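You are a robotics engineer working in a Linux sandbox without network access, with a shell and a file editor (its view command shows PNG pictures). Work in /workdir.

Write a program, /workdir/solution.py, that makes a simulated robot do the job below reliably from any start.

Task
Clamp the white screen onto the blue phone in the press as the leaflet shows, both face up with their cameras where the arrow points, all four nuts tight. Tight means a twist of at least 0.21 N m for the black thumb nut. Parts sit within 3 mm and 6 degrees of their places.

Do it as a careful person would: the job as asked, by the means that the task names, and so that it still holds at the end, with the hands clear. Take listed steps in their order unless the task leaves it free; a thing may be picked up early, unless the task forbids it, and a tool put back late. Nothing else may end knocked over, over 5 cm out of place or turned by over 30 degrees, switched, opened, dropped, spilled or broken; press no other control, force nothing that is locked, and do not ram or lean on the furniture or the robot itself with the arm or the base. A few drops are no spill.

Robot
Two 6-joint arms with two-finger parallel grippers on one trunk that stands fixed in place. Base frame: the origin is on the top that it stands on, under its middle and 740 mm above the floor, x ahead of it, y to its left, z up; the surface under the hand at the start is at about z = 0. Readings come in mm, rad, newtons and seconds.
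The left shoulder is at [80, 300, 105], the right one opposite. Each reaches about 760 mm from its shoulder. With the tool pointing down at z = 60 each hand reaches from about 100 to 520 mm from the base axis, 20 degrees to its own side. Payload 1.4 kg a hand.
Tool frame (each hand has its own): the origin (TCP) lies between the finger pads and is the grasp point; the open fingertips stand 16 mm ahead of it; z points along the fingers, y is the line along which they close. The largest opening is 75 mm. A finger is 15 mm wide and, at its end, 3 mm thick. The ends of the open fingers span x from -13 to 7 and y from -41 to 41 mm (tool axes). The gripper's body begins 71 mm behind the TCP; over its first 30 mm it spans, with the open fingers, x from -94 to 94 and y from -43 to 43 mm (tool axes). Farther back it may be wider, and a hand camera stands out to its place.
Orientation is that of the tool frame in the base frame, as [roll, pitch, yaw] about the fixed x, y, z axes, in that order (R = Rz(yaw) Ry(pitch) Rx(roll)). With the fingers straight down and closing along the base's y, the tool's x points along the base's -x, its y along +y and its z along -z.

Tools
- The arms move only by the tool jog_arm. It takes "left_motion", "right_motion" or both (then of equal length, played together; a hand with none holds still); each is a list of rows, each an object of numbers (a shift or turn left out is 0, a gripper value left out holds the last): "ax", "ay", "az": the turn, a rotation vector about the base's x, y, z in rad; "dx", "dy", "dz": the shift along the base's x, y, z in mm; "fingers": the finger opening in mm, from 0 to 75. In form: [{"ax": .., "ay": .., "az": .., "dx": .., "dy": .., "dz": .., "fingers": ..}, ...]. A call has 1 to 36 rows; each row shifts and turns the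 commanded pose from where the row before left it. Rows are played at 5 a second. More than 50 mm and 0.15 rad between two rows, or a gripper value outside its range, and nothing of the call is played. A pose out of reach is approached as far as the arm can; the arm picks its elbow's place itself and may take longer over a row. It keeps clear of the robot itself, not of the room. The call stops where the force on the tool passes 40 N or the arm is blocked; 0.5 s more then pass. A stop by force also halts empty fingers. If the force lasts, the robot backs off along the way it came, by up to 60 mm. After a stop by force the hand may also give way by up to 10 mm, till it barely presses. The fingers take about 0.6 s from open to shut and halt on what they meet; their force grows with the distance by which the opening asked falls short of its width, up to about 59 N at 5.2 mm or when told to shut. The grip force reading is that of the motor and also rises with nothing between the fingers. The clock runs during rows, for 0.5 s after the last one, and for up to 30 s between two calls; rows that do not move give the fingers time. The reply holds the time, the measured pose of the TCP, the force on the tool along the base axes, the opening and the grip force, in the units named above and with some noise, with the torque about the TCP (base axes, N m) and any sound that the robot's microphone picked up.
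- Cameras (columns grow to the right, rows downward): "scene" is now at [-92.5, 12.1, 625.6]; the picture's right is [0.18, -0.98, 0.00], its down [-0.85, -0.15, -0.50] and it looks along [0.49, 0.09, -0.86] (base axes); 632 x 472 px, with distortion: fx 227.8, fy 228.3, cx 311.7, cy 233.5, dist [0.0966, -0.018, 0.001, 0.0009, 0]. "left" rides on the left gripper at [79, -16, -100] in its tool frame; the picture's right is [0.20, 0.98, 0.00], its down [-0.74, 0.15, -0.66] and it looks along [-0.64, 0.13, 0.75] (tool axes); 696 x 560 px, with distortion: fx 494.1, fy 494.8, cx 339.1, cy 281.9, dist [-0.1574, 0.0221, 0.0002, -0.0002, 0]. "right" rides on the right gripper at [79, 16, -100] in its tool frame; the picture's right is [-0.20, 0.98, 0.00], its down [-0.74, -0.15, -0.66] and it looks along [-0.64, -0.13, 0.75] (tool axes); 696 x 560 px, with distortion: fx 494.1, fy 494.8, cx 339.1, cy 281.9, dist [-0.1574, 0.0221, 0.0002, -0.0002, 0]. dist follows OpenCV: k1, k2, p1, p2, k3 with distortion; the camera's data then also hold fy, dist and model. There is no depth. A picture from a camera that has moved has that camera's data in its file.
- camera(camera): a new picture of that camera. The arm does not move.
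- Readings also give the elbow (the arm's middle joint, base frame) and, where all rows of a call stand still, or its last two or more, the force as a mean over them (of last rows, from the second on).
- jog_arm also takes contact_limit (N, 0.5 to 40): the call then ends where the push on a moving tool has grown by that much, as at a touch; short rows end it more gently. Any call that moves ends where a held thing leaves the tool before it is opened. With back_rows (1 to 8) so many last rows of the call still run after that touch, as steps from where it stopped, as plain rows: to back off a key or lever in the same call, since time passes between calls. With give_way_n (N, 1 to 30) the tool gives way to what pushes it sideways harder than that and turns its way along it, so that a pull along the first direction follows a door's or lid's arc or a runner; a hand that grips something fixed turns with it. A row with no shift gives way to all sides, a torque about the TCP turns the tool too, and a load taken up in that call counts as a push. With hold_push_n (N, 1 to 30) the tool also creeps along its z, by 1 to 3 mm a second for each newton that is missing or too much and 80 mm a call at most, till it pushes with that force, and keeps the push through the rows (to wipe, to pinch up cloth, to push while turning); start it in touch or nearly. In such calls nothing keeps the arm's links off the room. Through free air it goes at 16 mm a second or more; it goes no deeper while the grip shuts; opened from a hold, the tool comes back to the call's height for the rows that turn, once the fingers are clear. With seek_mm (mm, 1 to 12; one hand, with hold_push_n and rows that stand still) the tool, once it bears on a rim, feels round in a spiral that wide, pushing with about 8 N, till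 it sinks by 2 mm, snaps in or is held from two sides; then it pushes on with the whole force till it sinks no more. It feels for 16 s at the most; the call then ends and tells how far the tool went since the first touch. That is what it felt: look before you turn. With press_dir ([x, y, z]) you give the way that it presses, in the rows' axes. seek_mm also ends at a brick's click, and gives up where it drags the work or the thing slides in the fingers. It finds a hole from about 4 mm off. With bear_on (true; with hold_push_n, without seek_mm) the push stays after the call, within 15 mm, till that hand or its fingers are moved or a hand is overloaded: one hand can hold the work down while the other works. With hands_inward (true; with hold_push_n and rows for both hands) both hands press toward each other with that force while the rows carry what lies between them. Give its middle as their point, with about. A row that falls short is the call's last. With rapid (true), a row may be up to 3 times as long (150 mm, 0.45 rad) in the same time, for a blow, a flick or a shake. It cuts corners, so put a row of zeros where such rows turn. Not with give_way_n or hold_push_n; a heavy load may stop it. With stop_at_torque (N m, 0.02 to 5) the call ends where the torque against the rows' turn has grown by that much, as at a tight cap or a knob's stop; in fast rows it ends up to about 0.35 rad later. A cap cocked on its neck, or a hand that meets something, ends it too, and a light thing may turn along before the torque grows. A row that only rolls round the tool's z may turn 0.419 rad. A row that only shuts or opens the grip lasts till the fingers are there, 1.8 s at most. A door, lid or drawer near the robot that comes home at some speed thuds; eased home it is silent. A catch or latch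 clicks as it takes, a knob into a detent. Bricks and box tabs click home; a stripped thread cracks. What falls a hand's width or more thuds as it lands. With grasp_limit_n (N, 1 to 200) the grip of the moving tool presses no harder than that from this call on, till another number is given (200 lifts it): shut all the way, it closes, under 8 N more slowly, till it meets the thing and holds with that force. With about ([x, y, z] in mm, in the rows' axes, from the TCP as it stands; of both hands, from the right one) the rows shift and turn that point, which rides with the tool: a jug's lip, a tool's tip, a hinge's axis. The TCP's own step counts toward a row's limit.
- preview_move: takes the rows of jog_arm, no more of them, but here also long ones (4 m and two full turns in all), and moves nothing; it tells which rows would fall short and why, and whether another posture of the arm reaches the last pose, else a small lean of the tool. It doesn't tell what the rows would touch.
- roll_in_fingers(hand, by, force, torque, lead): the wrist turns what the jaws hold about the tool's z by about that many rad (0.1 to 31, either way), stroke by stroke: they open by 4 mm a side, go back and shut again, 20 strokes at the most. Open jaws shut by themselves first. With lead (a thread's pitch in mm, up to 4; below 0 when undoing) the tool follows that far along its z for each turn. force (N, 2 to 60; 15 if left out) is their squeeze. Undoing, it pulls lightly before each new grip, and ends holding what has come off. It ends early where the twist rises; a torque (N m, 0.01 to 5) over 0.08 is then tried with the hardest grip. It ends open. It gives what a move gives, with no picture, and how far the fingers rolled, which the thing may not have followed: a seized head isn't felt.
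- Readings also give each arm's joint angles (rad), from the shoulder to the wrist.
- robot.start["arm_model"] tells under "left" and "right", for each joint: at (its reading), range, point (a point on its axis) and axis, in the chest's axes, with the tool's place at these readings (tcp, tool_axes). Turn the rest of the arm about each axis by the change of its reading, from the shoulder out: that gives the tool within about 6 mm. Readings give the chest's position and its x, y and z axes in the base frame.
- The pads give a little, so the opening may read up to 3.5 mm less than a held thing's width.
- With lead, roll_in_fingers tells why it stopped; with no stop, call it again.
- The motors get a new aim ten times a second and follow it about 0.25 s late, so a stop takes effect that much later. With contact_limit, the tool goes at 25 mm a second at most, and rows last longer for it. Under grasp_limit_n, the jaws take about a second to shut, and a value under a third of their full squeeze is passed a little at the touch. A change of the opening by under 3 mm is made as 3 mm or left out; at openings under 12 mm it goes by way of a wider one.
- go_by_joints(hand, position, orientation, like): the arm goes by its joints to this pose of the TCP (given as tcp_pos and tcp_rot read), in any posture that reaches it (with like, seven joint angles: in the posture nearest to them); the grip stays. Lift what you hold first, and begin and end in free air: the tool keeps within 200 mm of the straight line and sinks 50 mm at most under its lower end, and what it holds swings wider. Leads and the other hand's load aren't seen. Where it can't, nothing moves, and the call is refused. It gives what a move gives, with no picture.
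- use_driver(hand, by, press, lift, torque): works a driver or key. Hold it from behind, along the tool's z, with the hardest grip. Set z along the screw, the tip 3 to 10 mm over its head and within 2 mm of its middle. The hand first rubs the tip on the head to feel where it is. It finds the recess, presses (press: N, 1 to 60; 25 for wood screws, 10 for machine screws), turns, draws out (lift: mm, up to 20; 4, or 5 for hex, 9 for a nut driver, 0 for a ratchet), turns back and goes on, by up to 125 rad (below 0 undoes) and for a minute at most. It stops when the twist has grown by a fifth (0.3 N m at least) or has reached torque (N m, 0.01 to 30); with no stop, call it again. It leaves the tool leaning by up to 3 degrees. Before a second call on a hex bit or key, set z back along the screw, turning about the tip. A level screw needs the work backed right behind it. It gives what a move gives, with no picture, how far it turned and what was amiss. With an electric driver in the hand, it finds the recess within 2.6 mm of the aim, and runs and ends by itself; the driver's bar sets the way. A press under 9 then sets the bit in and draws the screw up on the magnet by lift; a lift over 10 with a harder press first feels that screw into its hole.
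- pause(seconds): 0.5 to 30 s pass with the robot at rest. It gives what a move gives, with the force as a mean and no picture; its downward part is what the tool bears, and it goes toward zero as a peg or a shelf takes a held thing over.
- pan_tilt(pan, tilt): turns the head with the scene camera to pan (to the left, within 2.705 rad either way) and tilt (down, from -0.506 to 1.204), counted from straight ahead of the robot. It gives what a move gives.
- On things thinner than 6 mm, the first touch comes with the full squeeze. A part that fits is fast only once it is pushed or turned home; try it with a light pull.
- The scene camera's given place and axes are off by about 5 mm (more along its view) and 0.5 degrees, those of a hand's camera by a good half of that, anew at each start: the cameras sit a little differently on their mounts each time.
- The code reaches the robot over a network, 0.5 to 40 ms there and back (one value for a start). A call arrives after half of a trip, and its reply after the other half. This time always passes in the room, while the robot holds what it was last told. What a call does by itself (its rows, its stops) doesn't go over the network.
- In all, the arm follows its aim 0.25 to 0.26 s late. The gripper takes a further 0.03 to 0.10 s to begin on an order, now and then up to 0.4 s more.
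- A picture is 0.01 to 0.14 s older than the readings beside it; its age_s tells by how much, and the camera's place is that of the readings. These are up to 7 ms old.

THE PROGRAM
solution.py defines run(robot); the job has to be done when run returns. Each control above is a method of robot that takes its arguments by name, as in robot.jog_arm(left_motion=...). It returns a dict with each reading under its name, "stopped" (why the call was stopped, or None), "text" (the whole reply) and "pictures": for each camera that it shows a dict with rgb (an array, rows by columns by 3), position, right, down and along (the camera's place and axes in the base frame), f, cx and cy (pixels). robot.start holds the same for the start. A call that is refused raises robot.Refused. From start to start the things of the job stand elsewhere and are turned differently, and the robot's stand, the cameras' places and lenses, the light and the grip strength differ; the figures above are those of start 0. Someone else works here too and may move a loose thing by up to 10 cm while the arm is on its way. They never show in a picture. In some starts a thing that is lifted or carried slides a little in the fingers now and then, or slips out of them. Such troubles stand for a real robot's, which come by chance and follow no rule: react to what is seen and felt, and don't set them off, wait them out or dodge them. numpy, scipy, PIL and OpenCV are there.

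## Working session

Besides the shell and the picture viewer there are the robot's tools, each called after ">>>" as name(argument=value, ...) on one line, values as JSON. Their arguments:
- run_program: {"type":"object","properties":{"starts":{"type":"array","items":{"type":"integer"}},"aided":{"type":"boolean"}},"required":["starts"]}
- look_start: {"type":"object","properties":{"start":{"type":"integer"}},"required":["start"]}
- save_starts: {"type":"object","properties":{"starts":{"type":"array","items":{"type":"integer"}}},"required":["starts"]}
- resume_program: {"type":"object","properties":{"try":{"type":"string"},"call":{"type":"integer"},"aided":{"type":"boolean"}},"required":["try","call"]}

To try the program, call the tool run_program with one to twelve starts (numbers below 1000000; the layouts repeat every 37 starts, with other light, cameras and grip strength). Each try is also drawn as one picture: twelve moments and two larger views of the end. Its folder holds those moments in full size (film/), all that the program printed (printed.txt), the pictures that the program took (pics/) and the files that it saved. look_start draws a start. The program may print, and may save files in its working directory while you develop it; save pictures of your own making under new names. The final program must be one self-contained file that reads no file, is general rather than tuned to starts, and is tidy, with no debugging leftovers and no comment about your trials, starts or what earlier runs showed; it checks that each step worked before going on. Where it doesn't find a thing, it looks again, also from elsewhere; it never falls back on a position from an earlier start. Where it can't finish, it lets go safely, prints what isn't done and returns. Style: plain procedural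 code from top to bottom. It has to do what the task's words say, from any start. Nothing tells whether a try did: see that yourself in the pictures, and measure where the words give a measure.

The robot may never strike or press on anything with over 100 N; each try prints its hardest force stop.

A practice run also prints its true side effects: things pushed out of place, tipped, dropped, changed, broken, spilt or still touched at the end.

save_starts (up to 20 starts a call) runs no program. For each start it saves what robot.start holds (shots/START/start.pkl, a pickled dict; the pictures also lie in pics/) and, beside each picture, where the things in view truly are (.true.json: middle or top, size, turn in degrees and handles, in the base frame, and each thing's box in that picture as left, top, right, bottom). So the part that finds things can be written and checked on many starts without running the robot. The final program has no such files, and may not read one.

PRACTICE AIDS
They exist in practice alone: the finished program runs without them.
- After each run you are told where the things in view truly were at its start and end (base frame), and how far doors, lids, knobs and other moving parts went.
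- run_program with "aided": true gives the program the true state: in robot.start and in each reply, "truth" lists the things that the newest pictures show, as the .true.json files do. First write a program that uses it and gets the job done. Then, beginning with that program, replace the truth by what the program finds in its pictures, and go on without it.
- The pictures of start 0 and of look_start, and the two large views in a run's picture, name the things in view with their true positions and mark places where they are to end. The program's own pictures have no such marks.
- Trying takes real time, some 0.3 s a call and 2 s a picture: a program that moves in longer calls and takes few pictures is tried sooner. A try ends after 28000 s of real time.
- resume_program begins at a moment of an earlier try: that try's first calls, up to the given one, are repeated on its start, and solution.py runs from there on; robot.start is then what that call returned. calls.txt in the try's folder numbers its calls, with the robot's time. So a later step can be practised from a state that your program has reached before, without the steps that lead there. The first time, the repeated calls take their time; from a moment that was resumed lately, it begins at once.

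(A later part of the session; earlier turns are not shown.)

```bash
cd /workdir && cat src/80_main* src/65_handle*
```

```text
# ---------------------------------------------------------------- the job


def count_placed(kind):
    return sum(part["kind"] == kind and part["placed"] for part in S["parts"])


def forget(part, near):
    S["parts"] = [other for other in S["parts"] if other is not part]
    S["last seen"] = near


def get_rid_of_load(hand):
    """Lays down what the hand still holds, as level as the arm can, or notes that it has lost it."""
    part = S["held"]
    if holds(hand):
        rise(hand)
        T = tool_of(hand) @ inv(S["grip"])
        slant, spots = turn_of((flat(0, 0, 0, -yaw_of(T)) @ T)[:3, :3]), free_spots(part)[:200]
        for share in (0, 0.5, 1):
            askew = pose(R=turn(share * slant))
            if any(lay_down(hand, spot @ lifted(askew, -lowest_of(dict(part, T=askew)))) for spot in spots):
                return
        move(hand, [lifted(tool_of(hand), -tool_of(hand)[2, 3])], step=4, contact_limit=10)
    forget(part, tool_of(hand)[:3, 3] * (1, 1, 0))
    let_go(hand, 75)


def fit_one(kind):
    """Makes one attempt to bring a part of this kind to its place."""
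    if lacking([kind]):
        search([kind], S.get("last seen"), 20)
    plan = plan_for(kind) if loose(kind) else None
    if plan is None:
        for part in loose(kind):
            forget(part, middle_of(part))
    elif plan["tool"] is tool_beside:
        shove(plan)
    elif take(plan):
        hand, part = plan["hand"], plan["part"]
        if not (lay_down(hand, plan["goal"]) if plan["slot"] is None else any(put(plan) for _ in range(3))):
            get_rid_of_load(hand)
        elif part["placed"]:
            let_go(hand, KINDS[kind]["width"] + 7)
            check_place(hand, part)


def do_kind(kind):
    for _ in range(10 + 3 * KINDS[kind]["count"]):
        if count_placed(kind) < KINDS[kind]["count"]:
            fit_one(kind)
    return count_placed(kind) == KINDS[kind]["count"]


def do_job():
    """Does the steps in their order; gives what is left undone."""
    if not get_ready():
        return "all of it: the press was not found"
    for k, kind in enumerate(KINDS):
        if not do_kind(kind):
            return "putting in place: " + ", ".join(list(KINDS)[k:]) + "; tightening the nuts"
    return None if tighten_nuts() else "tightening the nuts"


def run(robot):
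    S.clear()
    S.update(robot=robot, reply=robot.start)
    try:
        undone = do_job()
    except robot.Refused as refusal:
        undone = f"what was left when the robot refused a move ({refusal})"
    for hand in HANDS if S["mount"] else ():
        if S["held"] is not None and not S["parked"][hand]:
            get_rid_of_load(hand)
        park(hand)
    print("Not done: " + undone if undone else "Done: the screen is clamped on the phone and all four nuts are tight.")

# ---------------------------------------------------------------- taking a part


def refit(view, part, prior, shift, changes=(np.eye(4),)):
    """Fits a part near where it is thought to be, trying each of these changes to its pose."""
    model = KINDS[part["kind"]]["model"]
    if part is S["held"] and part["kind"] in SOFT:
        model = narrowed(model, min((gap_of(view["hand"]) + SOFT[part["kind"]]) / KINDS[part["kind"]]["width"], 1))
    reaches = (8, 6, 4, 3, 2, 2) if shift > 10 else (5, 4, 3, 2, 2)
    return best_fit(view, model, [part["T"] @ change for change in changes], prior, shift, reaches, in_the_way(part))


def see_lying(view, part, doubt):
    """Improves the pose of a loose part; tells whether it is still there."""
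    slant = 2 if part["kind"] in ("phone", "screen") or on_press(part) else 0.4
    prior = spread(doubt, doubt, doubt / 2, slant, slant, 0.1 if part["kind"] in ROUND else doubt)
    if on_side(part):
        prior = spread(doubt, doubt, doubt, doubt, doubt, 0.1)
    scale = view["f"] / np.linalg.norm(view["cam"][:3, 3] - part["T"][:3, 3])
    turns = (0, np.pi) if part["kind"] == "screen" and doubt > 5 else (0,)
    found = refit(view, part, prior, int(2 * doubt * scale), [flat(0, 0, 0, a) for a in turns])
    if found["match"] < 0.62 or found["length"] < 60:
        return False
    part.update(T=found["T"], worth=1)
    return True


def see_held(view):
    """Finds how the held part sits in the fingers, trying ever greater slips; tells whether it was seen."""
    part, tool = S["held"], tool_of(view["hand"])
    kind, pads = part["kind"], S["grip"] @ pose(PAD_POINT)
    part["T"], G = tool @ inv(S["grip"]), carried(inv(pads))
    roll = {"spring": 8, "nut": 2, "stop": 2, "screen": 2}.get(kind, 0.6)
    best = dict(match=0.0)
    for doubt, pitches in ((2, [0]), (5, [0, -0.15, 0.15]), (9, [0, -0.3, 0.3, -0.6, 0.6, -0.9, 0.9, -1.2, 1.2])):
        prior = G.T @ spread(doubt, 0.4, doubt, roll, 1.5 * doubt, doubt if kind == "plate" else 0.6) @ G
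        found = refit(view, part, prior, 5 * doubt, [pads @ pose(R=turn([0, a, 0])) @ inv(pads) for a in pitches])
        best = found if found["match"] > best["match"] + 0.05 else best
        if best["match"] > 0.72:
            break
    if best["match"] < 0.55:
        return False
    part["T"], S["grip"] = best["T"], inv(best["T"]) @ tool
    return True


def free_height(hand, tool, lift, least):
    """How far a tool pose must be lifted to be clear for a journey."""
    boxes, balls = obstacles(hand, passing=True), np.vstack([gripper_balls(hand, 75), load_balls()])
    heights = least + np.arange(0, 80, 10)
    q = joints_of(hand, np.array([lift(tool, h) for h in heights]))
    return heights[np.argmax(np.where(leeway(hand, q) > 0.02, clearance(hand, q, balls, boxes, 9), -99))]


def rise(hand, least=25):
    """Lifts the tool clear; a part that it holds on the press comes straight off the posts first."""
    first = 12 if S["held"] is None else max(12, on_press(S["held"]) * (POST_TOP + 3 - (tool_of(hand) @ inv(S["grip"]))[2, 3]))
    tool = lifted(tool_of(hand), first)
    stopped = move(hand, [tool, backed(tool, free_height(hand, tool, backed, max(least - first, 0)))], step=15)
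    allow_for_lag(hand)
    return not stopped


def holds(hand):
    return -9 < gap_of(hand) - KINDS[S["held"]["kind"]]["width"] < 3


def grip_on(hand, part, meant):
    """The grip after the fingers have shut and drawn the part into their middle."""
    if part["kind"] in ROUND:
        part["T"] = part["T"] @ flat(0, 0, 0, yaw_of(inv(part["T"]) @ meant @ pose(R=DOWN)))
    return inv(part["T"]) @ meant @ stepped(step_of(inv(meant) @ tool_of(hand)) * (1, 0, 1, 0, 1, 0))


def approach(plan):
    """Brings the open fingers down at the plan's part; gives the pose that they were meant to reach, or None."""
    hand, part, seat, tool_at_part = plan["hand"], plan["part"], plan["seat"], plan["tool"]
    kind, planned, tool = KINDS[part["kind"]], part["T"], tool_at_part(part, seat)
    part["failed"].append((hand, tool))
    if not travel(hand, backed(tool, free_height(hand, tool, backed, 45)), plan["gap"]):
        return None
    view = look(hand)
    learn_from_press(view)
    for other in S["parts"]:
        if other is not part and not other["placed"] and np.linalg.norm(middle_of(other) - middle_of(part)) < 130:
            see_lying(view, other, 5)
    if not see_lying(view, part, 6):
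        forget(part, planned[:3, 3])
        note_parts(view)
        return None
    shift, angle = gap_between(planned, part["T"])
    stages = [backed(tool_at_part(part, seat)[None], h) for h in (0, 14)]
    if shift > 15 or angle > 0.3 or cost_of(hand, stages, plan["gap"], obstacles(hand, [part]), -1.5)[0] == NEVER:
        part["failed"] = part["failed"][:-1] if shift > 2 else part["failed"]
        return None
    top = corners_of(part["T"], kind["low"], kind["high"])[:, 2].max() + 28 * (part["kind"] == "plate")
    over = top - apply(tool_at_part(part, seat), tips_of(plan["gap"]))[:, 2].min()
    if settle(hand, backed(tool_at_part(part, seat), over + 4), 2, 3) and see_lying(look(hand), part, 2):
        tool = tool_at_part(part, seat)
        settle(hand, backed(tool, over + 2), 1.2, 3)
        move(hand, [tool], step=6)
        if np.linalg.norm(way_between(tool_of(hand), tool)[:3]) > 1.5:
            allow_for_lag(hand)
            move(hand, [tool], step=6)
        if way_between(tool, tool_of(hand))[2] < 3.5:
            if part["kind"] == "screen":
                move(hand, [lifted(tool, -4.5)], step=2)
            return tool
    rise(hand)
    return None


def take(plan):
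    """Picks up the plan's part and lifts it; tells whether the hand has it."""
    hand, part, tool = plan["hand"], plan["part"], approach(plan)
    if tool is None:
        return False
    set_fingers(hand, 0, KINDS[part["kind"]]["squeeze"], rest=2)
    S["held"], S["grip"] = part, grip_on(hand, part, tool)
    if not holds(hand):
        let_go(hand, plan["gap"])
        return False
    if not (rise(hand) and holds(hand) and see_held(look(hand))):
        get_rid_of_load(hand)
        return False
    return True


def shove(plan):
    """Takes a leaning part by its edges and slides it up onto its stand, where it tips flat."""
    hand, part, tool = plan["hand"], plan["part"], approach(plan)
    if tool is not None:
        set_fingers(hand, 0, KINDS[part["kind"]]["squeeze"], rest=2)
        if gap_of(hand) > 45:
            shift = shove_of(part)
            move(hand, [lifted(tool, 2), shift @ lifted(tool, 2)], step=5)
            part["T"] = flat(*(shift @ part["T"])[:2, 3], STAND[1][2] - 1, yaw_of(part["T"]))
        else:
            move(hand, [lifted(tool, 6)])
        let_go(hand, SHOVE_GAP)


def let_go(hand, gap):
    set_fingers(hand, gap, rest=2)
    S["held"] = None
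    return rise(hand)


# ---------------------------------------------------------------- putting a part in its place

# How far above its place a part first meets what guides it.
ENTRY = {"stop": 12, "phone": 14, "screen": 6, "pad": 4, "plate": 34.6, "spring": 28.4, "nut": 9}
NUDGES = [(0, 0), (0, 0), (0, 0), (0, 0), (1.2, 0), (-1.2, 0), (0, 1.2), (0, -1.2)]


def see_press(hand):
    """Looks at the held part and at the press; gives the press's pose as the hand sees it, or None without the part."""
    view = look(hand)
    if not (holds(hand) and see_held(view)):
        return None
    found = learn_from_press(view)
    return press_pose() if found is None else found["T"]


def height_over(hand, goal):
    return (tool_of(hand) @ inv(S["grip"]))[2, 3] - goal[2, 3]


def lower_in(hand, goal):
    """Lowers the held part to its goal, feeling first whether it enters; tells whether it got there."""
    kind = S["held"]["kind"]
    if kind == "screen":
        goal = lifted(goal, max(0, 22 - apply(goal @ S["grip"], tips_of(59))[:, 2].min()))
    tool, first = goal @ S["grip"], max(ENTRY[kind] - (5.5 if kind == "spring" else 7), 0)
    if move(hand, [lifted(tool, first)], step=3) or (kind == "spring" and not see_held(look(hand))):
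        return False
    if height_over(hand, goal) > first + (3 if kind == "spring" else 3.8):
        return False
    tool = lifted(tool, (goal @ S["grip"] - tool)[2, 3])
    stopped = move(hand, [lifted(tool, -1.5)], step=5)
    if not stopped and height_over(hand, goal) > 2:
        stopped = move(hand, [lifted(tool, -4)], step=3)
    return not stopped and height_over(hand, goal) < 2.5


def put(plan):
    """Carries the held part to its slot and lowers it in, unless it slips on the way; tells whether it went in."""
    hand, part, grip = plan["hand"], S["held"], S["grip"]
    entry = ENTRY[part["kind"]]
    cost, goal = best_goal(hand, part, grip, press_pose() @ slots_of(part["kind"])[plan["slot"]], obstacles(hand), -2)
    slot = inv(press_pose()) @ goal
    if cost >= NEVER or not holds(hand) or not travel(hand, lifted(goal, hover_height(goal)) @ grip):
        return False
    for k, nudge in enumerate(NUDGES):
        press = see_press(hand)
        shift, angle = gap_between(grip, S["grip"])
        if press is None or shift > 4 or angle > 0.12:
            break
        goal = press @ slot @ flat(*nudge)
        if k == 0:
            settle(hand, lifted(goal, entry + 9) @ S["grip"], 2, 4)
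            continue
        settle(hand, lifted(goal, entry + 3) @ S["grip"], 0.8, 4)
        if lower_in(hand, goal):
            part.update(T=press_pose() @ slot, placed=True, slot=plan["slot"])
            return True
        move(hand, [lifted(tool_of(hand), entry + 5 - height_over(hand, goal))], step=6)
        allow_for_lag(hand)
    rise(hand, 12)
    return False


def lay_down(hand, spot):
    """Lays the held part on a free spot of the bench."""
    part = S["held"]
    cost, goal = best_goal(hand, part, S["grip"], spot, obstacles(hand))
    tool = goal @ S["grip"]
    if cost >= NEVER or not travel(hand, lifted(tool, free_height(hand, tool, lifted, 35))):
        return False
    move(hand, [lifted(tool, 10)], step=15)
    move(hand, [lifted(tool, -8)], step=4, contact_limit=7)
    part["T"] = tool_of(hand) @ inv(S["grip"])
    part.update(T=flat(*part["T"][:2, 3], min(part["T"][2, 3], 0), yaw_of(part["T"])), failed=[])
    let_go(hand, min(KINDS[part["kind"]]["width"] + 12, 75))
    return True


def check_place(hand, part):
    """Looks whether a part is in its slot; if it is not, the part counts as loose again."""
    for again in (False, True):
        if again:
            rise(hand, 40)
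        view = look(hand)
        press = learn_from_press(view)
        found = refit(view, part, spread(3, 3, 3, 3, 3, 0.1 if part["kind"] in ROUND else 3), 25 if again else 10)
        if found["match"] > 0.5:
            seen = press_pose() @ inv(press["T"]) @ found["T"] if press else found["T"]
            shift, angle = gap_between(part["T"], seen)
            if shift < 2.6 and angle < np.radians(6 if part["kind"] in ROUND else 4):
                return
    part["placed"] = False
    if found["match"] > 0.6:
        part["T"] = seen
    else:
        forget(part, part["T"][:3, 3])
```

```bash
cd /workdir && cat src/10_geom* src/27_parts* src/30_fit* src/35_colour*
```

```text
from itertools import compress

import cv2
import numpy as np
from numpy.linalg import inv
from scipy.optimize import linear_sum_assignment
from scipy.sparse.csgraph import dijkstra
from scipy.spatial.transform import Rotation

# ---------------------------------------------------------------- geometry (mm, rad; poses are 4 x 4)

UP = np.array([0.0, 0.0, 1.0])


def unit(v):
    v = np.asarray(v, float)
    return v / (np.linalg.norm(v, axis=-1, keepdims=True) + 1e-12)


def turn(v):
    return cv2.Rodrigues(np.asarray(v, float))[0]


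def turn_of(R):
    return Rotation.from_matrix(R).as_rotvec()


def pose(p=(0, 0, 0), R=None):
    T = np.eye(4)
    T[:3, 3] = p
    if R is not None:
        T[:3, :3] = R
    return T


def flat(x, y, z=0.0, yaw=0.0):
    return pose((x, y, z), turn([0, 0, yaw]))


def apply(T, X):
    return np.asarray(X, float) @ T[:3, :3].T + T[:3, 3]


def step_of(T):
    return np.r_[T[:3, 3], turn_of(T[:3, :3])]


def stepped(d):
    return pose(d[:3], turn(d[3:]))


def yaw_of(T):
    return np.arctan2(T[1, 0], T[0, 0])


def tilt_of(T):
    return np.arccos(np.clip(T[2, 2], -1, 1))


def wrap(a):
    return (a + np.pi) % (2 * np.pi) - np.pi


def gap_between(A, B):
    d = step_of(inv(A) @ B)
    return np.linalg.norm(d[:3]), np.linalg.norm(d[3:])


def lifted(T, dz):
    return pose((0, 0, dz)) @ T


def rect(x0, x1, y0, y1):
    return np.array([[x0, y0], [x1, y0], [x1, y1], [x0, y1]], float)


def circle(r, x=0.0, y=0.0, n=32):
    a = np.arange(n) * 2 * np.pi / n
    return np.c_[x + r * np.cos(a), y + r * np.sin(a)]


def rounded(a, b, r):
    t = np.linspace(0, np.pi / 2, 4)
    corners = [(a - r, b - r), (r - a, b - r), (r - a, r - b), (a - r, r - b)]
    return np.vstack([np.c_[x + r * np.cos(t + k * np.pi / 2), y + r * np.sin(t + k * np.pi / 2)]
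                      for k, (x, y) in enumerate(corners)])


def at_height(poly, z):
    return np.c_[poly, np.full(len(poly), float(z))]

# ---------------------------------------------------------------- the parts (own frames: on their foot, z up)

SLAB_TOP, PIN_TOP, POST_TOP, PLATE_TOP = 14.0, 26.0, 68.0, 6.0
CORNERS = [(1, 1), (1, -1), (-1, -1), (-1, 1)]
POSTS = np.array(CORNERS) * (98.0, 35.0)
PINS = np.array(CORNERS) * (70.5, 37.0)
STANDS, STAND = [flat(-60, 125), flat(-220, 110)], ((-45, -20, 0), (45, 20, 11))  # of screen and phone, by the press


def arrow(tail, head, tip, shaft, wide, y):
    return np.array([[tail, -shaft], [head, -shaft], [head, -wide], [tip, 0], [head, wide], [head, shaft],
                     [tail, shaft]]) + (0, y)


def press_model():
    """x runs along the arrow."""
    slab = rect(-119.9, 119.9, -59.9, 59.9)
    pieces = [loft([(slab, 0), (slab, 12.6), (rect(-118.5, 118.5, -58.5, 58.5), SLAB_TOP)], ANY, crease=0),
              drawn(arrow(-40, 17.8, 40, 6.05, 15, 0), SLAB_TOP, ORANGE),
              drawn(arrow(-25, 11, 25, 2.4, 6, -52), SLAB_TOP, ORANGE)]
    pieces += [only_hiding(block(rect(*ends, -12, 12), 0, 5, ANY)) for ends in ((-143, -120), (120, 143))]
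    for post, pin in zip(POSTS, PINS):
        rod, square = circle(3.9, *post, 24), rect(-3, 3, -3, 3) + pin
        pieces.append(loft([(rod, SLAB_TOP), (rod, 66.5), (circle(3.1, *post, 24), POST_TOP)], ANY, crease=0, smooth=True))
        pieces.append(loft([(square, SLAB_TOP), (square, 24.2), (rect(-1.7, 1.7, -1.7, 1.7) + pin, PIN_TOP)], ANY))
    return make_model(pieces, 1.5)


def phone_model():
    """x runs towards the camera."""
    marks = [(rounded(60.1, 26.6, 4.5), LIGHT), (rect(-45.3, 15.1, -21.2, 21.2), DARK),
             (rect(20.2, 47.8, -21.2, 21.2), DARK), (rect(23.7, 36.6, -3.15, 16.8), LIGHT),
             (rect(25, 44.2, -14.3, -8), LIGHT), (rect(-56.8, -49.3, -14.7, 14.7), DARK),
             (circle(1, n=12) * (3.8, 4.7) + (54.8, 0), DARK)]
    body = only_hiding(block(rounded(63, 29.5, 4), 0, 8, ANY))
    return make_model([body] + [drawn(poly, 8, colour) for poly, colour in marks], 1.5)


def screen_model():
    """x runs towards the camera."""
    marks = [rect(-52.2, 48.5, -26.45, 26.45), circle(3.1, 56.05, 0, 12), rect(55, 56.8, 8.4, 19.9)]
    return make_model([block(rounded(63, 29.55, 4), 0.4, 2, LIGHT, crease=0)] + [drawn(m, 2, DARK) for m in marks], 1.5)


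def pad_model():
    return make_model([block(rounded(62, 28.4, 4), 0.8, 10, YELLOW, smooth=True)], 1.5)


def plate_model():
    knob = [(circle(13.4), 14), (circle(14.65), 15.2), (circle(14.65), 32.4), (circle(13.4), 33.6)]
    pieces = [block(rect(-112, 112, -48, 48), 0.8, PLATE_TOP, RED, crease=0.3), loft(knob, DARK, crease=0, smooth=True),
              only_hiding(block(circle(9), PLATE_TOP, 14, DARK))]
    return make_model(pieces + [drawn(circle(4.6, *post, 12), PLATE_TOP, DARK) for post in POSTS], 1.5)


def stop_model():
    """The origin is under the hole; the arms run along -x and -y."""
    arm = [(rect(-21, -6, -7, 3), 0), (rect(-21, -6, -7, 3), 11.2), (rect(-21, -6, -4.8, 3), 14)]
    return make_model([block(rect(-7, 8, -7, 8), 0, 14, DARK, crease=0), drawn(rect(-3.15, 3.15, -3.15, 3.15), 14, DARK),
                       loft(arm, DARK, crease=0), loft([(p[::-1, ::-1], z) for p, z in arm], DARK, crease=0)], 1.0, True)


def turned_over(height):
    return pose((0, 0, height), DOWN)


def spring_model():
    hole = drawn(circle(4.3, n=16), 12, DARK)
    return make_model([block(circle(9.47), 0, 12, GREEN, crease=0.3, smooth=True), hole, shifted(hole, turned_over(12))], 1.0)


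def nut_model():
    rings = [(circle(13.65), 0), (circle(14.75), 1.1), (circle(14.75), 11.9), (circle(13.65), 13)]
    hole = drawn(circle(4.1, n=16), 13, DARK)
    return make_model([loft(rings, DARK, crease=0, smooth=True), hole, shifted(hole, turned_over(13))], 1.0)


LEAFLET_FACE = pose((0, -96, 2), turn([np.radians(62), 0, 0]))


def leaflet_model():
    pictures = [rect(34, 166, 15, 74), np.array([[-89, 141], [-22, 123], [-9, 141], [-76, 158]]),
                np.array([[-155, 59], [-60, 28], [-45, 56], [-135, 78]])]
    pieces = [block(rect(-210, 210, 0, 298), -2, 0, LIGHT, crease=0)] + [drawn(p, 0, (0, -0.7, -0.7)) for p in pictures]
    return make_model([shifted(piece, LEAFLET_FACE) for piece in pieces], 4)


def part_kind(model, low, high, count, width, squeeze, **more):
    """A kind of part: its box, how many there are, its width in the fingers and the force that holds it."""
    return dict(model=model, low=np.array(low, float), high=np.array(high, float), count=count, width=width,
                squeeze=squeeze, **more)


PRESS, LEAFLET = press_model(), leaflet_model()
KINDS = {"stop": part_kind(stop_model(), (-21, -21, 0), (8, 8, 14), 4, 29, 30, colour="dark"),
         "phone": part_kind(phone_model(), (-63, -29.5, 0), (63, 29.5, 8), 1, 59, 25, colour="dark"),
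         "screen": part_kind(screen_model(), (-63, -29.5, 0), (63, 29.5, 2), 1, 59, 15, colour="dark"),
         "pad": part_kind(pad_model(), (-62, -28.5, 0), (62, 28.5, 10), 1, 57, 5, colour="yellow"),
         "plate": part_kind(plate_model(), (-112, -48, 0), (112, 48, PLATE_TOP), 1, 29.5, 45, colour="red"),
         "spring": part_kind(spring_model(), (-9.5, -9.5, 0), (9.5, 9.5, 12), 4, 19, 5, colour="green"),
         "nut": part_kind(nut_model(), (-15, -15, 0), (15, 15, 13), 4, 30, 25, colour="dark")}
ROUND = ("spring", "nut")
SOFT = {"spring": 1.7, "pad": 0.4}  # by how much it stays wider than the opening that holds it
# ---------------------------------------------------------------- fitting models to pictures
# A view is a dict: img, the lens, cam (the camera's pose) and free (the pixels that the gripper leaves free).


def project(view, X):
    z = np.maximum(X[..., 2], 1.0)
    x, y = X[..., 0] / z, X[..., 1] / z
    k1, k2, p1, p2 = view["dist"][:4]
    r2 = np.minimum(x * x + y * y, 4.0)
    k = 1 + k1 * r2 + k2 * r2 * r2
    return np.stack([view["f"] * (x * k + 2 * p1 * x * y + p2 * (r2 + 2 * x * x)) + view["cx"],
                     view["fy"] * (y * k + p1 * (r2 + 2 * y * y) + 2 * p2 * x * y) + view["cy"]], -1)


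def pixels_of(view, X):
    return project(view, apply(inv(view["cam"]), X))


def rays_of(view, uv):
    K = np.array([[view["f"], 0, view["cx"]], [0, view["fy"], view["cy"]], [0, 0, 1]])
    stop = (cv2.TERM_CRITERIA_COUNT, 20, 0)
    xy = cv2.undistortPointsIter(np.asarray(uv, float).reshape(-1, 1, 2), K, view["dist"], None, None, stop)
    return unit(np.c_[xy.reshape(-1, 2), np.ones(len(xy))]) @ view["cam"][:3, :3].T


def on_level(view, uv, z):
    """Where the rays through these pixels meet the height z."""
    d, eye = rays_of(view, uv), view["cam"][:3, 3]
    return eye + d * ((z - eye[2]) / np.minimum(d[:, 2], -1e-3))[:, None]


def mask_at(mask, uv):
    u, v = np.round(uv[..., 0]).astype(int), np.round(uv[..., 1]).astype(int)
    inside = (u >= 2) & (v >= 2) & (u < mask.shape[1] - 2) & (v < mask.shape[0] - 2)
    return inside & (mask[np.where(inside, v, 0), np.where(inside, u, 0)] > 0)


def hidden_by(bodies, X, eye):
    """Which of the points lie behind one of the convex bodies."""
    hidden = np.zeros(len(X), bool)
    for planes in bodies:
        a, b = X @ planes[:, :3].T + planes[:, 3], planes[:, :3] @ eye + planes[:, 3]
        t = a / np.where(np.abs(a - b) < 1e-9, 1e-9, a - b)
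        enter = np.where((a > 0) & (b <= 0), t, 0).max(1)
        leave = np.where((a <= 0) & (b > 0), t, 1).min(1)
        hidden |= (enter < leave) & ~((a > 0) & (b > 0)).any(1)
    return hidden


def visible_edges(view, model, T, others=()):
    """The model's points in sight at pose T: index, pixel, outward normal in the picture, colour and weight."""
    C = inv(view["cam"]) @ T
    eye = inv(C)[:3, 3]
    to_eye = unit(eye - model["X"])
    f, g = (model["f"] * to_eye).sum(1) > 0, (model["g"] * to_eye).sum(1) > 0
    fold = f & g & (model["crease"] > 0)
    i = np.flatnonzero((f != g) | fold | (f & (model["crease"] < 0)))
    X = apply(C, model["X"][i])
    uv = project(view, X)
    keep = (X[:, 2] > 20) & mask_at(view["free"], uv)
    i, X, uv = i[keep], X[keep], uv[keep]
    near = model["X"][i] + 0.15 * model["out"][i] + 0.3 * to_eye[i]
    beyond = near - to_eye[i] * (60 * model["one_colour"] * (f != g)[i])[:, None]
    keep = ~hidden_by(model["bodies"], beyond, eye)
    for other, S in others:
        rel = inv(S) @ T
        keep &= ~hidden_by(other["bodies"], apply(rel, near), apply(rel, eye))
    i, X, uv = i[keep], X[keep], uv[keep]
    tangent = (project(view, X + 0.1 * model["along"][i] @ C[:3, :3].T) - uv) / 0.1
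    normal = unit(tangent[:, ::-1] * (1, -1))
    outward = project(view, X + 0.1 * model["out"][i] @ C[:3, :3].T) - uv
    normal *= np.where((normal * outward).sum(1) < 0, -1, 1)[:, None]
    weight = np.minimum(np.linalg.norm(tangent, axis=1) * model["span"][i] / 4, 2)
    weight *= np.where(fold[i], model["crease"][i], 1)
    return i, uv, normal, model["colour"][i] * ~fold[i, None], weight


def edge_strength(view, uv, normal, colour, reach):
    """For each point, how strongly an edge shows at each pixel from -reach to reach along its normal."""
    s = np.arange(-reach - 2, reach + 3, dtype=np.float32)
    line = uv[:, None] + s[:, None] * normal[:, None]
    side = (normal[:, ::-1] * (1, -1))[:, None]
    profile = 0
    for k in (-1.2, 0, 1.2):
        at = (line + k * side).astype(np.float32)
        profile = profile + cv2.remap(view["img"], at, None, cv2.INTER_LINEAR, borderMode=cv2.BORDER_REPLICATE) / 3
    slope = (profile[:, :-2] - profile[:, 2:]) / (profile[:, 1:-1].mean(2, keepdims=True) * 0.15 + 100) * 115
    signed = (slope * colour[:, None]).sum(2)
    strength = np.where(colour.any(1)[:, None], signed, np.linalg.norm(slope, axis=2))
    return strength * mask_at(view["free"], line[:, 1:-1])


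def find_edges(view, uv, normal, colour, reach):
    """The offset of the likeliest edge along each normal, and how far it can be trusted (0 to 1)."""
    g = edge_strength(view, uv, normal, colour, reach)
    a, b, c = g[:, :-2], g[:, 1:-1], g[:, 2:]
    s = np.arange(-reach, reach + 1)
    peak = (b >= a) & (b > c) & (a != 0) & (c != 0)
    k = np.argmax(np.where(peak, b, 0) * np.exp(-0.7 * (s / reach) ** 2), 1)
    rows = np.arange(len(uv))
    a, b, c, peak = a[rows, k], b[rows, k], c[rows, k], peak[rows, k]
    offset = s[k] + 0.5 * (a - c) / np.minimum(a - 2 * b + c, -1e-6)
    return np.where(peak, offset, 0), peak * np.clip((b - 4) / 14, 0, 1)


def edge_rows(view, C, X, normal):
    """How far each edge point moves along its normal for a small step of the model in its own frame."""
    Xc = apply(C, X)
    uv = project(view, Xc)
    J = np.stack([((project(view, Xc + 0.01 * C[:3, k]) - uv) * normal).sum(1) / 0.01 for k in range(3)], 1)
    return np.c_[J, np.cross(X, J)]


def spread(*sigma):
    """The information of a pose that is known to so many mm (three) and degrees (three)."""
    return np.diag(1 / np.r_[sigma[:3], np.radians(sigma[3:])] ** 2)


def fit(view, model, T, prior, reaches=(8, 5, 3, 3), others=(), mean=None):
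    """Draws the pose T to the picture's edges; prior is the information that ties it to mean (or to T)."""
    mean = T if mean is None else mean
    result = dict(T=T, info=np.zeros((6, 6)), match=0.0, length=0.0)
    for reach in reaches:
        i, uv, normal, colour, weight = visible_edges(view, model, T, others)
        if len(i) < 8:
            break
        offset, trust = find_edges(view, uv, normal, colour, reach)
        J = edge_rows(view, inv(view["cam"]) @ T, model["X"][i], normal)
        off_mean = step_of(inv(T) @ mean)
        d = np.zeros(6)
        for scale in np.geomspace(reach, max(0.5, reach / 6), 6):
            w = weight * trust / (1 + ((offset - J @ d) / scale) ** 2) ** 2
            info = J.T @ (J * w[:, None])
            d = np.linalg.solve(info + prior, J.T @ (w * offset) + prior @ off_mean)
        T = T @ stepped(d)
        hit = weight * trust * (np.abs(offset - J @ d) < np.maximum(1, 0.4 * np.linalg.norm(J[:, :3], axis=1)))
        result = dict(T=T, info=info, match=hit.sum() / weight.sum(), length=4 * hit.sum())
    return result


def slid_to_edges(view, model, T, shift, others=()):
    """Slides the model over the picture by up to shift pixels; gives how well it lies at best, and its pose."""
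    i, uv, normal, colour, weight = visible_edges(view, model, T, others)
    if len(i) < 8:
        return 0.0, T
    if "slopes" not in view:
        soft = cv2.GaussianBlur(view["img"], (0, 0), 1.4)
        view["slopes"] = [cv2.Sobel(soft, -1, *d) / 4 * (view["free"][..., None] > 0) for d in ((1, 0), (0, 1))]
    k = slice(None, None, 1 + len(i) // 250)
    uv, normal, colour, weight = uv[k], normal[k], colour[k], weight[k]
    steps = np.arange(-shift, shift + 1, 2 if shift < 30 else 3)
    grid = np.stack(np.meshgrid(steps, steps), -1).reshape(-1, 2)
    at = (uv[:, None] + grid).astype(np.float32)
    gx, gy = [cv2.remap(g, at, None, cv2.INTER_NEAREST) for g in view["slopes"]]
    slope = -gx * normal[:, None, :1] - gy * normal[:, None, 1:]
    signed = np.einsum("nkc,nc->nk", slope, colour)
    strength = np.where(colour.any(1)[:, None], signed, np.linalg.norm(slope, axis=2))
    score = weight @ np.clip(strength / 20, -0.3, 1) / weight.sum()
    best = np.argmax(score * (1 - 0.1 * (grid ** 2).sum(1) / max(shift, 1) ** 2))
    distance = np.linalg.norm(apply(T, model["X"][i]).mean(0) - view["cam"][:3, 3])
    before, after = rays_of(view, [uv.mean(0), uv.mean(0) + grid[best]])
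    return score[best], pose((after - before) * distance) @ T

# ---------------------------------------------------------------- colours (the table top is scaled to a grey of 150)


def coloured(view, name):
    r, g, b = np.moveaxis(view["img"] + 4, 2, 0)
    if name == "dark":
        light = (r + g + b) / 3
        size = 2 * int(view["f"] ** 2 / 5000 + 4) + 1
        around = cv2.morphologyEx(light * view["free"], cv2.MORPH_CLOSE, np.ones((size, size), np.uint8))
        mask = (light < np.clip(0.55 * around, 45, 85)) & (r < 1.35 * g) & (g < 1.35 * r + 3)
    else:
        mask = {"green": (g > 1.45 * r) & (g > 1.1 * b) & (g > 28), "red": (r > 1.9 * g) & (g < 1.5 * b) & (r > 45),
                "orange": (r > 1.2 * g) & (g > 1.2 * b), "yellow": (g > 1.28 * b) & (np.abs(r - g) < 0.3 * g) & (g > 70)}[name]
    return (mask * view["free"]).astype(np.uint8)


def blobs(view, mask, z, least, most):
    """Patches of a mask that cover so many square mm at the height z: their middle, area, long way and size."""
    count, labels, stats, _ = cv2.connectedComponentsWithStats(mask)
    found = []
    for k in range(1, count):
        if stats[k, 4] < 4:
            continue
        uv = np.argwhere(labels == k)[:, ::-1].astype(float)
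        uv = uv[::1 + len(uv) // 3000]
        X, du, dv = [on_level(view, uv + d, z)[:, :2] for d in ((0, 0), (1, 0), (0, 1))]
        du, dv = du - X, dv - X
        cell = np.abs(du[:, 0] * dv[:, 1] - du[:, 1] * dv[:, 0]) + 1e-9
        area = cell.mean() * stats[k, 4]
        if least < area < most and np.abs(X).max() < 1200:
            middle = np.average(X, 0, cell)
            sizes, ways = np.linalg.eigh(np.cov(X.T, aweights=cell))
            found.append(dict(at=middle, area=area, yaw=np.arctan2(ways[1, 1], ways[0, 1]),
                              size=np.sqrt(12 * np.maximum(sizes[::-1], 0)), pixel=uv.mean(0), points=X))
    return found


def table_colour(view):
    grid = [(x, y, 0) for x in range(90, 420, 10) for y in range(-230, 231, 10)]
    uv = pixels_of(view, grid)
    ahead = apply(inv(view["cam"]), grid)[:, 2] > 50
    u, v = np.round(uv[ahead & mask_at(view["free"], uv)]).astype(int).T
    colours = view["img"][v, u]
    colours = colours[colours.sum(1) > 0.6 * np.percentile(colours.sum(1), 80)]
    tint = colours / colours.sum(1, keepdims=True)
    crowd = (np.linalg.norm(tint[::5, None] - tint, axis=2) < 0.012)
    warm = np.argsort(tint[::5, 0] - tint[::5, 2]).argsort() / len(crowd)
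    return np.median(colours[crowd[np.argmax(crowd.sum(1) * (0.2 + warm))]], 0)


def best_fit(view, model, guesses, prior, shift, reaches, others=(), keep=3, mean=None):
    """Tries the guessed poses and gives the fit that matches best."""
    slid = [(*slid_to_edges(view, model, T, shift, others), T) for T in guesses]
    slid.sort(key=lambda s: -s[0])
    fits = [fit(view, model, T, prior, reaches, others, guess if mean is None else mean) for _, T, guess in slid[:keep]]
    return max(fits, key=lambda f: f["match"], default=dict(T=None, match=0.0, length=0.0))


def colours_at(view, X):
    """The picture's colours at those of the points that it shows."""
    uv = pixels_of(view, X)
    seen = mask_at(view["free"], uv) & (apply(inv(view["cam"]), X)[:, 2] > 20)
    u, v = np.round(uv[seen]).astype(int).T
    return view["img"][v, u], seen


def arrow_evidence(view, T):
    """Above zero where the arrows on the press lie as T has them, below where they lie the other way round."""
    marks = at_height([(x, y) for x in (20, 22, 24) for y in (-10, -9, 9, 10)] + [(x, -52) for x in range(-20, 21, 3)], SLAB_TOP)
    sides = [colours_at(view, apply(T @ flat(0, 0, 0, a), marks))[0] @ ORANGE for a in (0, np.pi)]
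    return sides[0].mean() - sides[1].mean() if min(map(len, sides)) > 8 else 0.0


def find_press(view):
    guesses = [flat(*b["at"], 0, b["yaw"] + a) for b in blobs(view, coloured(view, "orange"), SLAB_TOP, 300, 2500)
               for a in (0, np.pi)]
    prior = spread(20, 20, 3, 0.5, 0.5, 10)
    found = best_fit(view, PRESS, guesses, prior, 4, (5, 4, 3, 2, 2), keep=4)
    if found["match"] > 0 and arrow_evidence(view, found["T"]) < 0:
        found = fit(view, PRESS, found["T"] @ flat(0, 0, 0, np.pi), prior, (3, 2, 2))
    return found


def find_leaflet(view, press):
    guesses = [press @ flat(x, 282) for x in range(-180, 181, 30)]
    return best_fit(view, LEAFLET, guesses, spread(40, 15, 5, 0.7, 0.7, 4), 10, (6, 4, 3, 2, 2))
```

```bash
cd /workdir && cat src/55_see* src/58_survey*
```

```text
# ---------------------------------------------------------------- looking


def view_of(picture):
    axes = np.array([picture["right"], picture["down"], picture["along"]]).T
    return dict(img=cv2.GaussianBlur(picture["rgb"].astype(np.float32), (0, 0), 0.7), f=picture["f"], fy=picture["fy"],
                cx=picture["cx"], cy=picture["cy"], dist=np.array(picture["dist"], float),
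                cam=pose(picture["position"], Rotation.from_matrix(axes).as_matrix()),
                free=np.ones(picture["rgb"].shape[:2], np.uint8))


def snap(camera):
    return view_of(S["robot"].camera(camera=camera)["pictures"][camera])


def with_grey_table(view, camera):
    if camera not in S["table"]:
        S["table"][camera] = table_colour(view)
    view["img"] *= (150 / S["table"][camera]).astype(np.float32)
    return view


def paint_out(view, mask, points):
    """Clears the convex hull of these points in a mask."""
    X = apply(inv(view["cam"]), points)
    X = np.linspace(X[:, None], X[None], 7).reshape(-1, 3)
    X = X[X[:, 2] > 0.55 * np.linalg.norm(X[:, :2], axis=1)]
    if len(X) > 2:
        cv2.fillConvexPoly(mask, cv2.convexHull(np.round(project(view, X)).astype(np.int32)), 0)


def corners_of(T, low, high):
    return apply(T, [(x, y, z) for x in (low[0], high[0]) for y in (low[1], high[1]) for z in (low[2], high[2])])


def paint_out_balls(view, mask, balls):
    for centre, radius in zip(apply(inv(view["cam"]), balls[:, :3]), balls[:, 3]):
        if centre[2] > radius:
            across = np.cross(centre, (0, 1, 0))
            ring = centre + circle(radius * 1.15 + 3, n=12) @ unit([across, np.cross(centre, across)])
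            cv2.fillConvexPoly(mask, cv2.convexHull(np.round(project(view, ring)).astype(np.int32)), 0)


def free_of_robot(view):
    """The pixels of a hand's picture in which neither the arms nor the mast show."""
    mask = view["free"].copy()
    for hand in HANDS:
        balls = arm_balls(hand, joints_now(hand)[None], gripper_balls(hand, gap_of(hand)))[0]
        foot = S["arm"][hand]["shoulder"][0]
        column = [(*foot[:2], z, 46) for z in (30, 70, 110, 150)]
        paint_out_balls(view, mask, np.vstack([balls[:2] if hand == view["hand"] else balls, column]))
        paint_out(view, mask, corners_of(pose(foot * (1, 1, 0)), (-42, -106, 0), (42, 106, 12)))
    beam = [(*apply(MAST, (0, 0, z)), 21) for z in range(15, 350, 20)]
    paint_out_balls(view, mask, np.array([(0, 0, 20, 48), (0, 0, 50, 42), (0, 0, 85, 34)] + beam))
    return mask


def look(hand):
    view = snap(hand)
    view.update(hand=hand, reading=reading_of(hand), cam=tool_of(hand) @ S["mount"][hand])
    view["free"] = free_of_gripper(view, S["mount"][hand], gap_of(hand))
    return with_grey_table(view, hand)


def measure_mount(hand):
    """Finds how the camera sits on the gripper from the outlines of the fingers."""
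    nominal = nominal_mount(hand)
    G = carried(inv(pose(nominal[:3, 3])))
    info, T = G.T @ spread(2.5, 2.5, 3.5, 0.25, 0.25, 0.25) @ G, np.eye(4)
    for k, gap in enumerate((75, 50, 25)):
        set_fingers(hand, gap)
        view, model, mean = snap(hand), finger_model(gap_of(hand)), T
        view["cam"], view["free"][440:] = nominal, 0
        if k == 0:
            T = fit(view, model, slid_to_edges(view, model, T, 28)[1], info, (12, 8, 6, 4), mean=mean)["T"]
        found = fit(view, model, T, info, (3, 2, 2), mean=mean)
        T, info = found["T"], info + found["info"]
    S["mount"][hand] = inv(T) @ nominal
    free = free_of_gripper(view, S["mount"][hand], 75)
    S["lens"][hand] = dict(view, free=cv2.erode(free, np.ones((51, 51), np.uint8), borderValue=0))


def in_the_way(leaving=None):
    """The models and poses of all that may hide a part."""
    return [(PRESS, press_pose())] + models_of(part for part in S["parts"] if part is not leaving)


def table_mask(view):
    """The pixels in which a loose part may show."""
    mask = free_of_robot(view)
    paint_out(view, mask, corners_of(S["leaflet"] @ LEAFLET_FACE, (-216, -4, -1), (216, 310, 6)))
    for part in S["parts"]:
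        kind = KINDS[part["kind"]]
        if part["placed"] or part is S["held"]:
            paint_out(view, mask, corners_of(part["T"], kind["low"] - 2, kind["high"] + 2))
    return mask


def on_bench(X):
    x, y = np.abs(apply(inv(press_pose()), np.c_[np.atleast_2d(X)[:, :2], np.zeros(len(np.atleast_2d(X)))]).T[:2])
    return (x < WALLS[0] - 10) & (y < WALLS[1] - 10)


def footprint(view, kind, T):
    """The pixels that a part covers."""
    mask = np.ones_like(view["free"])
    model = KINDS[kind]["model"]
    if kind == "stop":
        for low, high in (((-7, -7, 0), (8, 8, 14)), ((-21, -6, 0), (0, 3, 13)), ((-6, -21, 0), (3, 0, 13))):
            paint_out(view, mask, corners_of(T, low, high))
    else:
        cv2.fillConvexPoly(mask, cv2.convexHull(np.round(pixels_of(view, apply(T, model["X"]))).astype(np.int32)), 0)
    return 1 - mask


# Per kind: the height and the areas of its patch of colour, and the patch's place along the part's x.
PATCHES = {"plate": (5, 5000, 30000, 0), "pad": (8, 2500, 12000, 0), "screen": (11, 1500, 8500, -2),
           "phone": (14, 1200, 4000, -15), "nut": (7, 350, 4000, 0), "stop": (7, 300, 4000, 0), "spring": (7, 120, 1500, 0)}


def guesses_for(kind, blob):
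    """Poses that a part may have where this patch of colour is, and how far it may be off them."""
    x, y = blob["at"]
    if kind in ("phone", "screen"):
        height, _, _, offset = PATCHES[kind]
        rolls = [pose((0, 0, 0), turn([np.radians(a), 0, 0])) for a in (0, -12, 12, -21, 21)]
        return ([flat(x, y, height, blob["yaw"] + a) @ roll @ pose((-offset, 0, -KINDS[kind]["high"][2]))
                 for a in (0, np.pi) for roll in rolls], spread(20, 20, 10, 15, 6, 15))
    if kind == "stop":
        return ([flat(x, y, 0, a) @ flat(3.5, 3.5) for a in np.arange(24) * np.pi / 12], spread(15, 15, 2.5, 0.7, 0.7, 15))
    if kind in ROUND:
        return [flat(x, y)], spread(15, 15, 2.5, 0.7, 0.7, 0.5)
    return [flat(x, y, 0, blob["yaw"] + np.radians(a)) for a in (0, -8, 8, -20, 20)], spread(40, 40, 4, 1.5, 1.5, 15)


def fit_blob(view, kind, blob, mask):
    guesses, prior = guesses_for(kind, blob)
    scale = view["f"] / np.linalg.norm(np.r_[blob["at"], 0] - view["cam"][:3, 3])
    small = KINDS[kind]["count"] > 1
    shift = int(np.clip(scale * (max(blob["size"][0] / 2 - 12, 4) if small else 30), 6, 70))
    reaches = (6, 4, 3, 2, 2) if small else (14, 9, 6, 4, 3, 2, 2)
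    found = best_fit(view, KINDS[kind]["model"], guesses, prior, shift, reaches, [(PRESS, press_pose())], keep=3 if small else 5)
    if found["match"] < (0.76 if kind in ("stop", "nut", "phone") else 0.7):
        return None
    i = visible_edges(view, KINDS[kind]["model"], found["T"], [] if small else [(PRESS, press_pose())])[0]
    whole = dict(view, free=np.ones((3000, 3000), np.uint8), cx=view["cx"] + 1000, cy=view["cy"] + 1000)
    shown = len(i) / len(visible_edges(whole, KINDS[kind]["model"], found["T"])[0])
    covered = footprint(view, kind, found["T"])
    filled = mask[(covered > 0) & (view["free"] > 0)].mean() if kind not in ("phone", "screen") else 1
    if shown < (0.8 if small else 0.45) or filled < (0.7 if small else 0.6):
        return None
    return dict(found, kind=kind, covered=covered, worth=found["match"] + 0.4 * (shown - 1) - view["f"] / scale / 1500)


def spot_parts(view):
    """The loose parts that a hand's picture shows."""
    allowed, spotted = table_mask(view), []
    masks = {colour: coloured(view, colour) for colour in ("dark", "red", "yellow", "green")}
    for group in (["plate"], ["phone", "screen"], ["pad"], ["nut", "stop"], ["nut", "stop"], ["spring"], ["spring"]):
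        if all(sum(p["kind"] == kind and p["placed"] for p in S["parts"]) == KINDS[kind]["count"] for kind in group):
            continue
        mask = masks[KINDS[group[0]]["colour"]]
        height, least, most = PATCHES[group[0]][0], min(PATCHES[k][1] for k in group), max(PATCHES[k][2] for k in group)
        patches = cv2.morphologyEx(mask * allowed, cv2.MORPH_OPEN, np.ones((3, 3), np.uint8))
        for blob in blobs(view, patches, height, least, most):
            sight = np.r_[blob["at"], 0] - view["cam"][:3, 3]
            if not on_bench(blob["at"]) or np.linalg.norm(sight) > 600 or not mask_at(allowed | ~patches, blob["pixel"]):
                continue
            fits = [fit_blob(view, kind, blob, mask) for kind in group if PATCHES[kind][1] < blob["area"] < PATCHES[kind][2]]
            best = max(filter(None, fits), key=lambda f: f["match"], default=None)
            if best and allowed[best["covered"] > 0].mean() > 0.4:
                spotted.append(best)
                allowed = allowed * (1 - cv2.dilate(best["covered"], np.ones((7, 7), np.uint8)))
                if best["kind"] == "plate":
                    paint_out(view, allowed, corners_of(best["T"], (-17, -17, 0), (17, 17, 36)))
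    return spotted

# ---------------------------------------------------------------- searching the bench


def vantage_points(hand):
    """Joint angles from which the hand's camera looks down on the bench."""
    foot = S["arm"][hand]["shoulder"][0] * (1, 1, 0)
    poses = [pose(foot + (r * np.cos(a), r * np.sin(a), z), aimed(a + b, lean, a + b))
             for a in np.arange(-1.8, 1.81, 0.2) for r in (170, 230, 290, 350, 410) for z in (135, 190)
             for b in (-1.4, -0.7, 0, 0.7, 1.4) for lean in (-0.4, -0.1, 0.2)]
    q = joints_of(hand, np.array(poses))
    q = q[leeway(hand, q) > 0.12]
    return q[clearance(hand, q, gripper_balls(hand, 75), fixed_boxes() + guarded(hand)) > 22]


def sight(hand, cameras, X):
    """How well the hand's camera sees the points from each of these poses (0 to 1)."""
    way = X - cameras[:, None, :3, 3]
    local, distance = way @ cameras[:, :3, :3], np.linalg.norm(way, axis=-1)
    inside = mask_at(S["lens"][hand]["free"], project(S["lens"][hand], local)) & (local[..., 2] > 0.6 * distance)
    return inside * np.clip((600 - distance) / 250, 0, 1) * np.clip((-way[..., 2] / distance - 0.35) / 0.35, 0, 1)


def outlooks(hand, X):
    """The hand's vantage points, and how well each shows the points."""
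    q = S["vantage"][hand]
    cameras = np.array_split(tool_for(hand, q) @ S["mount"][hand], 20)
    return q, np.vstack([sight(hand, some, X).astype(np.float32) for some in cameras])


def go_to_best(hand, q, worth):
    """Takes the hand to the vantage point that is worth most and can be reached; gives its index, or None."""
    for k in np.argsort(-worth)[:40]:
        if worth[k] > 0 and clearance(hand, q[k:k + 1], gripper_balls(hand, 75), obstacles(hand, passing=True))[0] > 12:
            if travel(hand, tool_for(hand, q[k]), 75):
                return k
    return None


def see_leaflet(view):
    """Improves the leaflet's pose with what a hand's picture shows of it."""
    T, doubt = S["leaflet"], S["leaflet doubt"]
    shift = int(np.clip(2.5 * np.sqrt(np.trace(doubt[:3, :3])), 6, 40))
    found = best_fit(view, LEAFLET, [T], inv(doubt), shift, (9, 6, 4, 3, 2, 2), mean=T)
    if found["match"] > 0.5 and found["length"] > 200:
        noise = inv(found["info"] / 20 + spread(99, 99, 99, 30, 30, 30)) + inv(spread(2, 2, 2, 0.4, 0.4, 0.4))
        gain = doubt @ inv(doubt + noise)
        T = T @ stepped(gain @ step_of(inv(T) @ found["T"]))
        S["leaflet"], S["leaflet doubt"] = flat(*T[:2, 3], 0, yaw_of(T)), doubt - gain @ doubt


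def calibrate(hand):
    """Looks at the press from several sides, to learn the arm's errors."""
    q, seen = outlooks(hand, apply(press_pose(), at_height(np.vstack([POSTS, PINS / 2, [(0, 0)]]), SLAB_TOP)))
    worth, good = seen.mean(1), 0
    for _ in range(8):
        k = go_to_best(hand, q, worth)
        if k is None:
            break
        good += learn_from_press(look(hand)) is not None
        if good == 3:
            return True
        worth = worth * (1 - 0.9 * np.exp(-((q - q[k]) ** 2).sum(1) / 1.5))
    return good > 1


def loose(kind):
    return [part for part in S["parts"] if part["kind"] == kind and not part["placed"]]


def lacking(kinds):
    return [kind for kind in kinds if sum(part["kind"] == kind for part in S["parts"]) < KINDS[kind]["count"]]


def is_gone(view, part):
    """Whether a picture plainly shows the bare bench where the part was."""
    kind = KINDS[part["kind"]]
    X = apply(part["T"], at_height(np.vstack([circle(r, n=8) for r in (5.5, 7)]), kind["high"][2]))
    X = np.vstack([X, apply(part["T"], [(x, 0, kind["high"][2]) for x in np.linspace(kind["low"][0], 0, 8)[2:-2]])])
    uv, eye = pixels_of(view, X), view["cam"][:3, 3]
    if not mask_at(free_of_robot(view), uv).all() or not 0 < apply(inv(view["cam"]), X)[0, 2] < 450:
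        return False
    if any(hidden_by(model["bodies"], apply(inv(T), X), apply(inv(T), eye)).any() for model, T in in_the_way(part)):
        return False
    return not mask_at(cv2.dilate(coloured(view, kind["colour"]), np.ones((15, 15), np.uint8)), uv).any()


def note_parts(view):
    """Brings the list of loose parts up to date with a picture."""
    spotted = spot_parts(view)
    S["parts"] = [part for part in S["parts"] if part["placed"] or part is S["held"] or not is_gone(view, part)]
    for found in spotted:
        new = dict(kind=found["kind"], T=found["T"], placed=False, failed=[], worth=found["worth"])
        single = KINDS[found["kind"]]["count"] == 1
        same = [part for part in S["parts"] if (single and part["kind"] == new["kind"])
                or (not part["placed"] and np.linalg.norm(middle_of(part) - middle_of(new)) < 18)]
        if not same:
            S["parts"].append(new)
        elif not same[0]["placed"] and same[0] is not S["held"] and new["worth"] > same[0]["worth"]:
            same[0].update(new)


def middle_of(part):
    kind = KINDS[part["kind"]]
    return apply(part["T"], (kind["low"] + kind["high"]) / 2)


def search(kinds, around=None, views=30):
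    """Looks over the bench, first around a point, until all parts of these kinds are known."""
    X = at_height(np.stack(np.meshgrid(np.arange(-60, 800, 30), np.arange(-900, 901, 30)), -1).reshape(-1, 2), 5)
    X = X[on_bench(X) & (np.abs(apply(inv(S["leaflet"]), X)[:, :2] - (0, 100)) > (200, 190)).any(1)]
    centre, radius = (press_pose()[:3, 3], 350) if around is None else (around, 110)
    weight = 1 / (1 + (np.linalg.norm(X - centre, axis=1) / radius) ** 4)
    options = {hand: outlooks(hand, X) for hand in HANDS}
    for _ in range(views):
        if not lacking(kinds):
            break
        worth = {hand: options[hand][1] @ weight * (0.6 if S["parked"][hand] else 1) for hand in HANDS}
        worth = {hand: w * S["dice"].uniform(0.85, 1, len(w)) for hand, w in worth.items()}
        hand = max(HANDS, key=lambda h: worth[h].max())
        q, seen = options[hand]
        k = go_to_best(hand, q, worth[hand])
        if k is None:
            seen[np.argsort(-worth[hand])[:40]] = 0
            continue
        view = look(hand)
        learn_from_press(view)
        see_leaflet(view)
        note_parts(view)
        hidden = hidden_by(PRESS["bodies"], apply(inv(press_pose()), X), apply(inv(press_pose()), view["cam"][:3, 3]))
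        weight = weight * (1 - np.where(hidden, 0.4, 0.9) * seen[k])
        seen[((q - q[k]) ** 2).sum(1) < 0.2] = 0
    return not lacking(kinds)


def find_fixtures():
    """Finds the press and the leaflet with the head's camera, turning the head if it must."""
    view = view_of(S["reply"]["pictures"]["scene"])
    for pan, tilt in ((0, 1.0), (0.4, 0.9), (-0.4, 0.9), (0, 0.75), (None, None)):
        press = find_press(with_grey_table(view, "scene"))
        if press["match"] > 0.4:
            leaflet = find_leaflet(view, press["T"])
            if leaflet["match"] > 0.3:
                begin_filter(press["T"])
                S["leaflet"] = flat(*leaflet["T"][:2, 3], 0, yaw_of(leaflet["T"]))
                S["leaflet doubt"] = inv(spread(10, 7, 2, 0.5, 0.5, 2))
                return True
        if pan is not None:
            S["reply"] = S["robot"].pan_tilt(pan=pan, tilt=tilt)
            view = snap("scene")
    return False


def get_ready():
    """Finds the press, measures the hands and finds the parts; tells whether the work can begin."""
    S.update(arm={hand: arm_of(S["reply"], hand) for hand in HANDS}, parts=[], held=None, parked=dict.fromkeys(HANDS, False),
             mount={}, table={}, lens={}, vantage={}, dice=np.random.default_rng(0))
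    S["home"] = {hand: reading_of(hand) for hand in HANDS}
    S["aim"] = dict(S["home"])
    if not find_fixtures():
        return False
    for hand in HANDS:
        measure_mount(hand)
        S["vantage"][hand] = vantage_points(hand)
    for hand in HANDS:
        park(hand)
    if not all(calibrate(hand) for hand in HANDS):
        return False
    search(KINDS)
    return True
```

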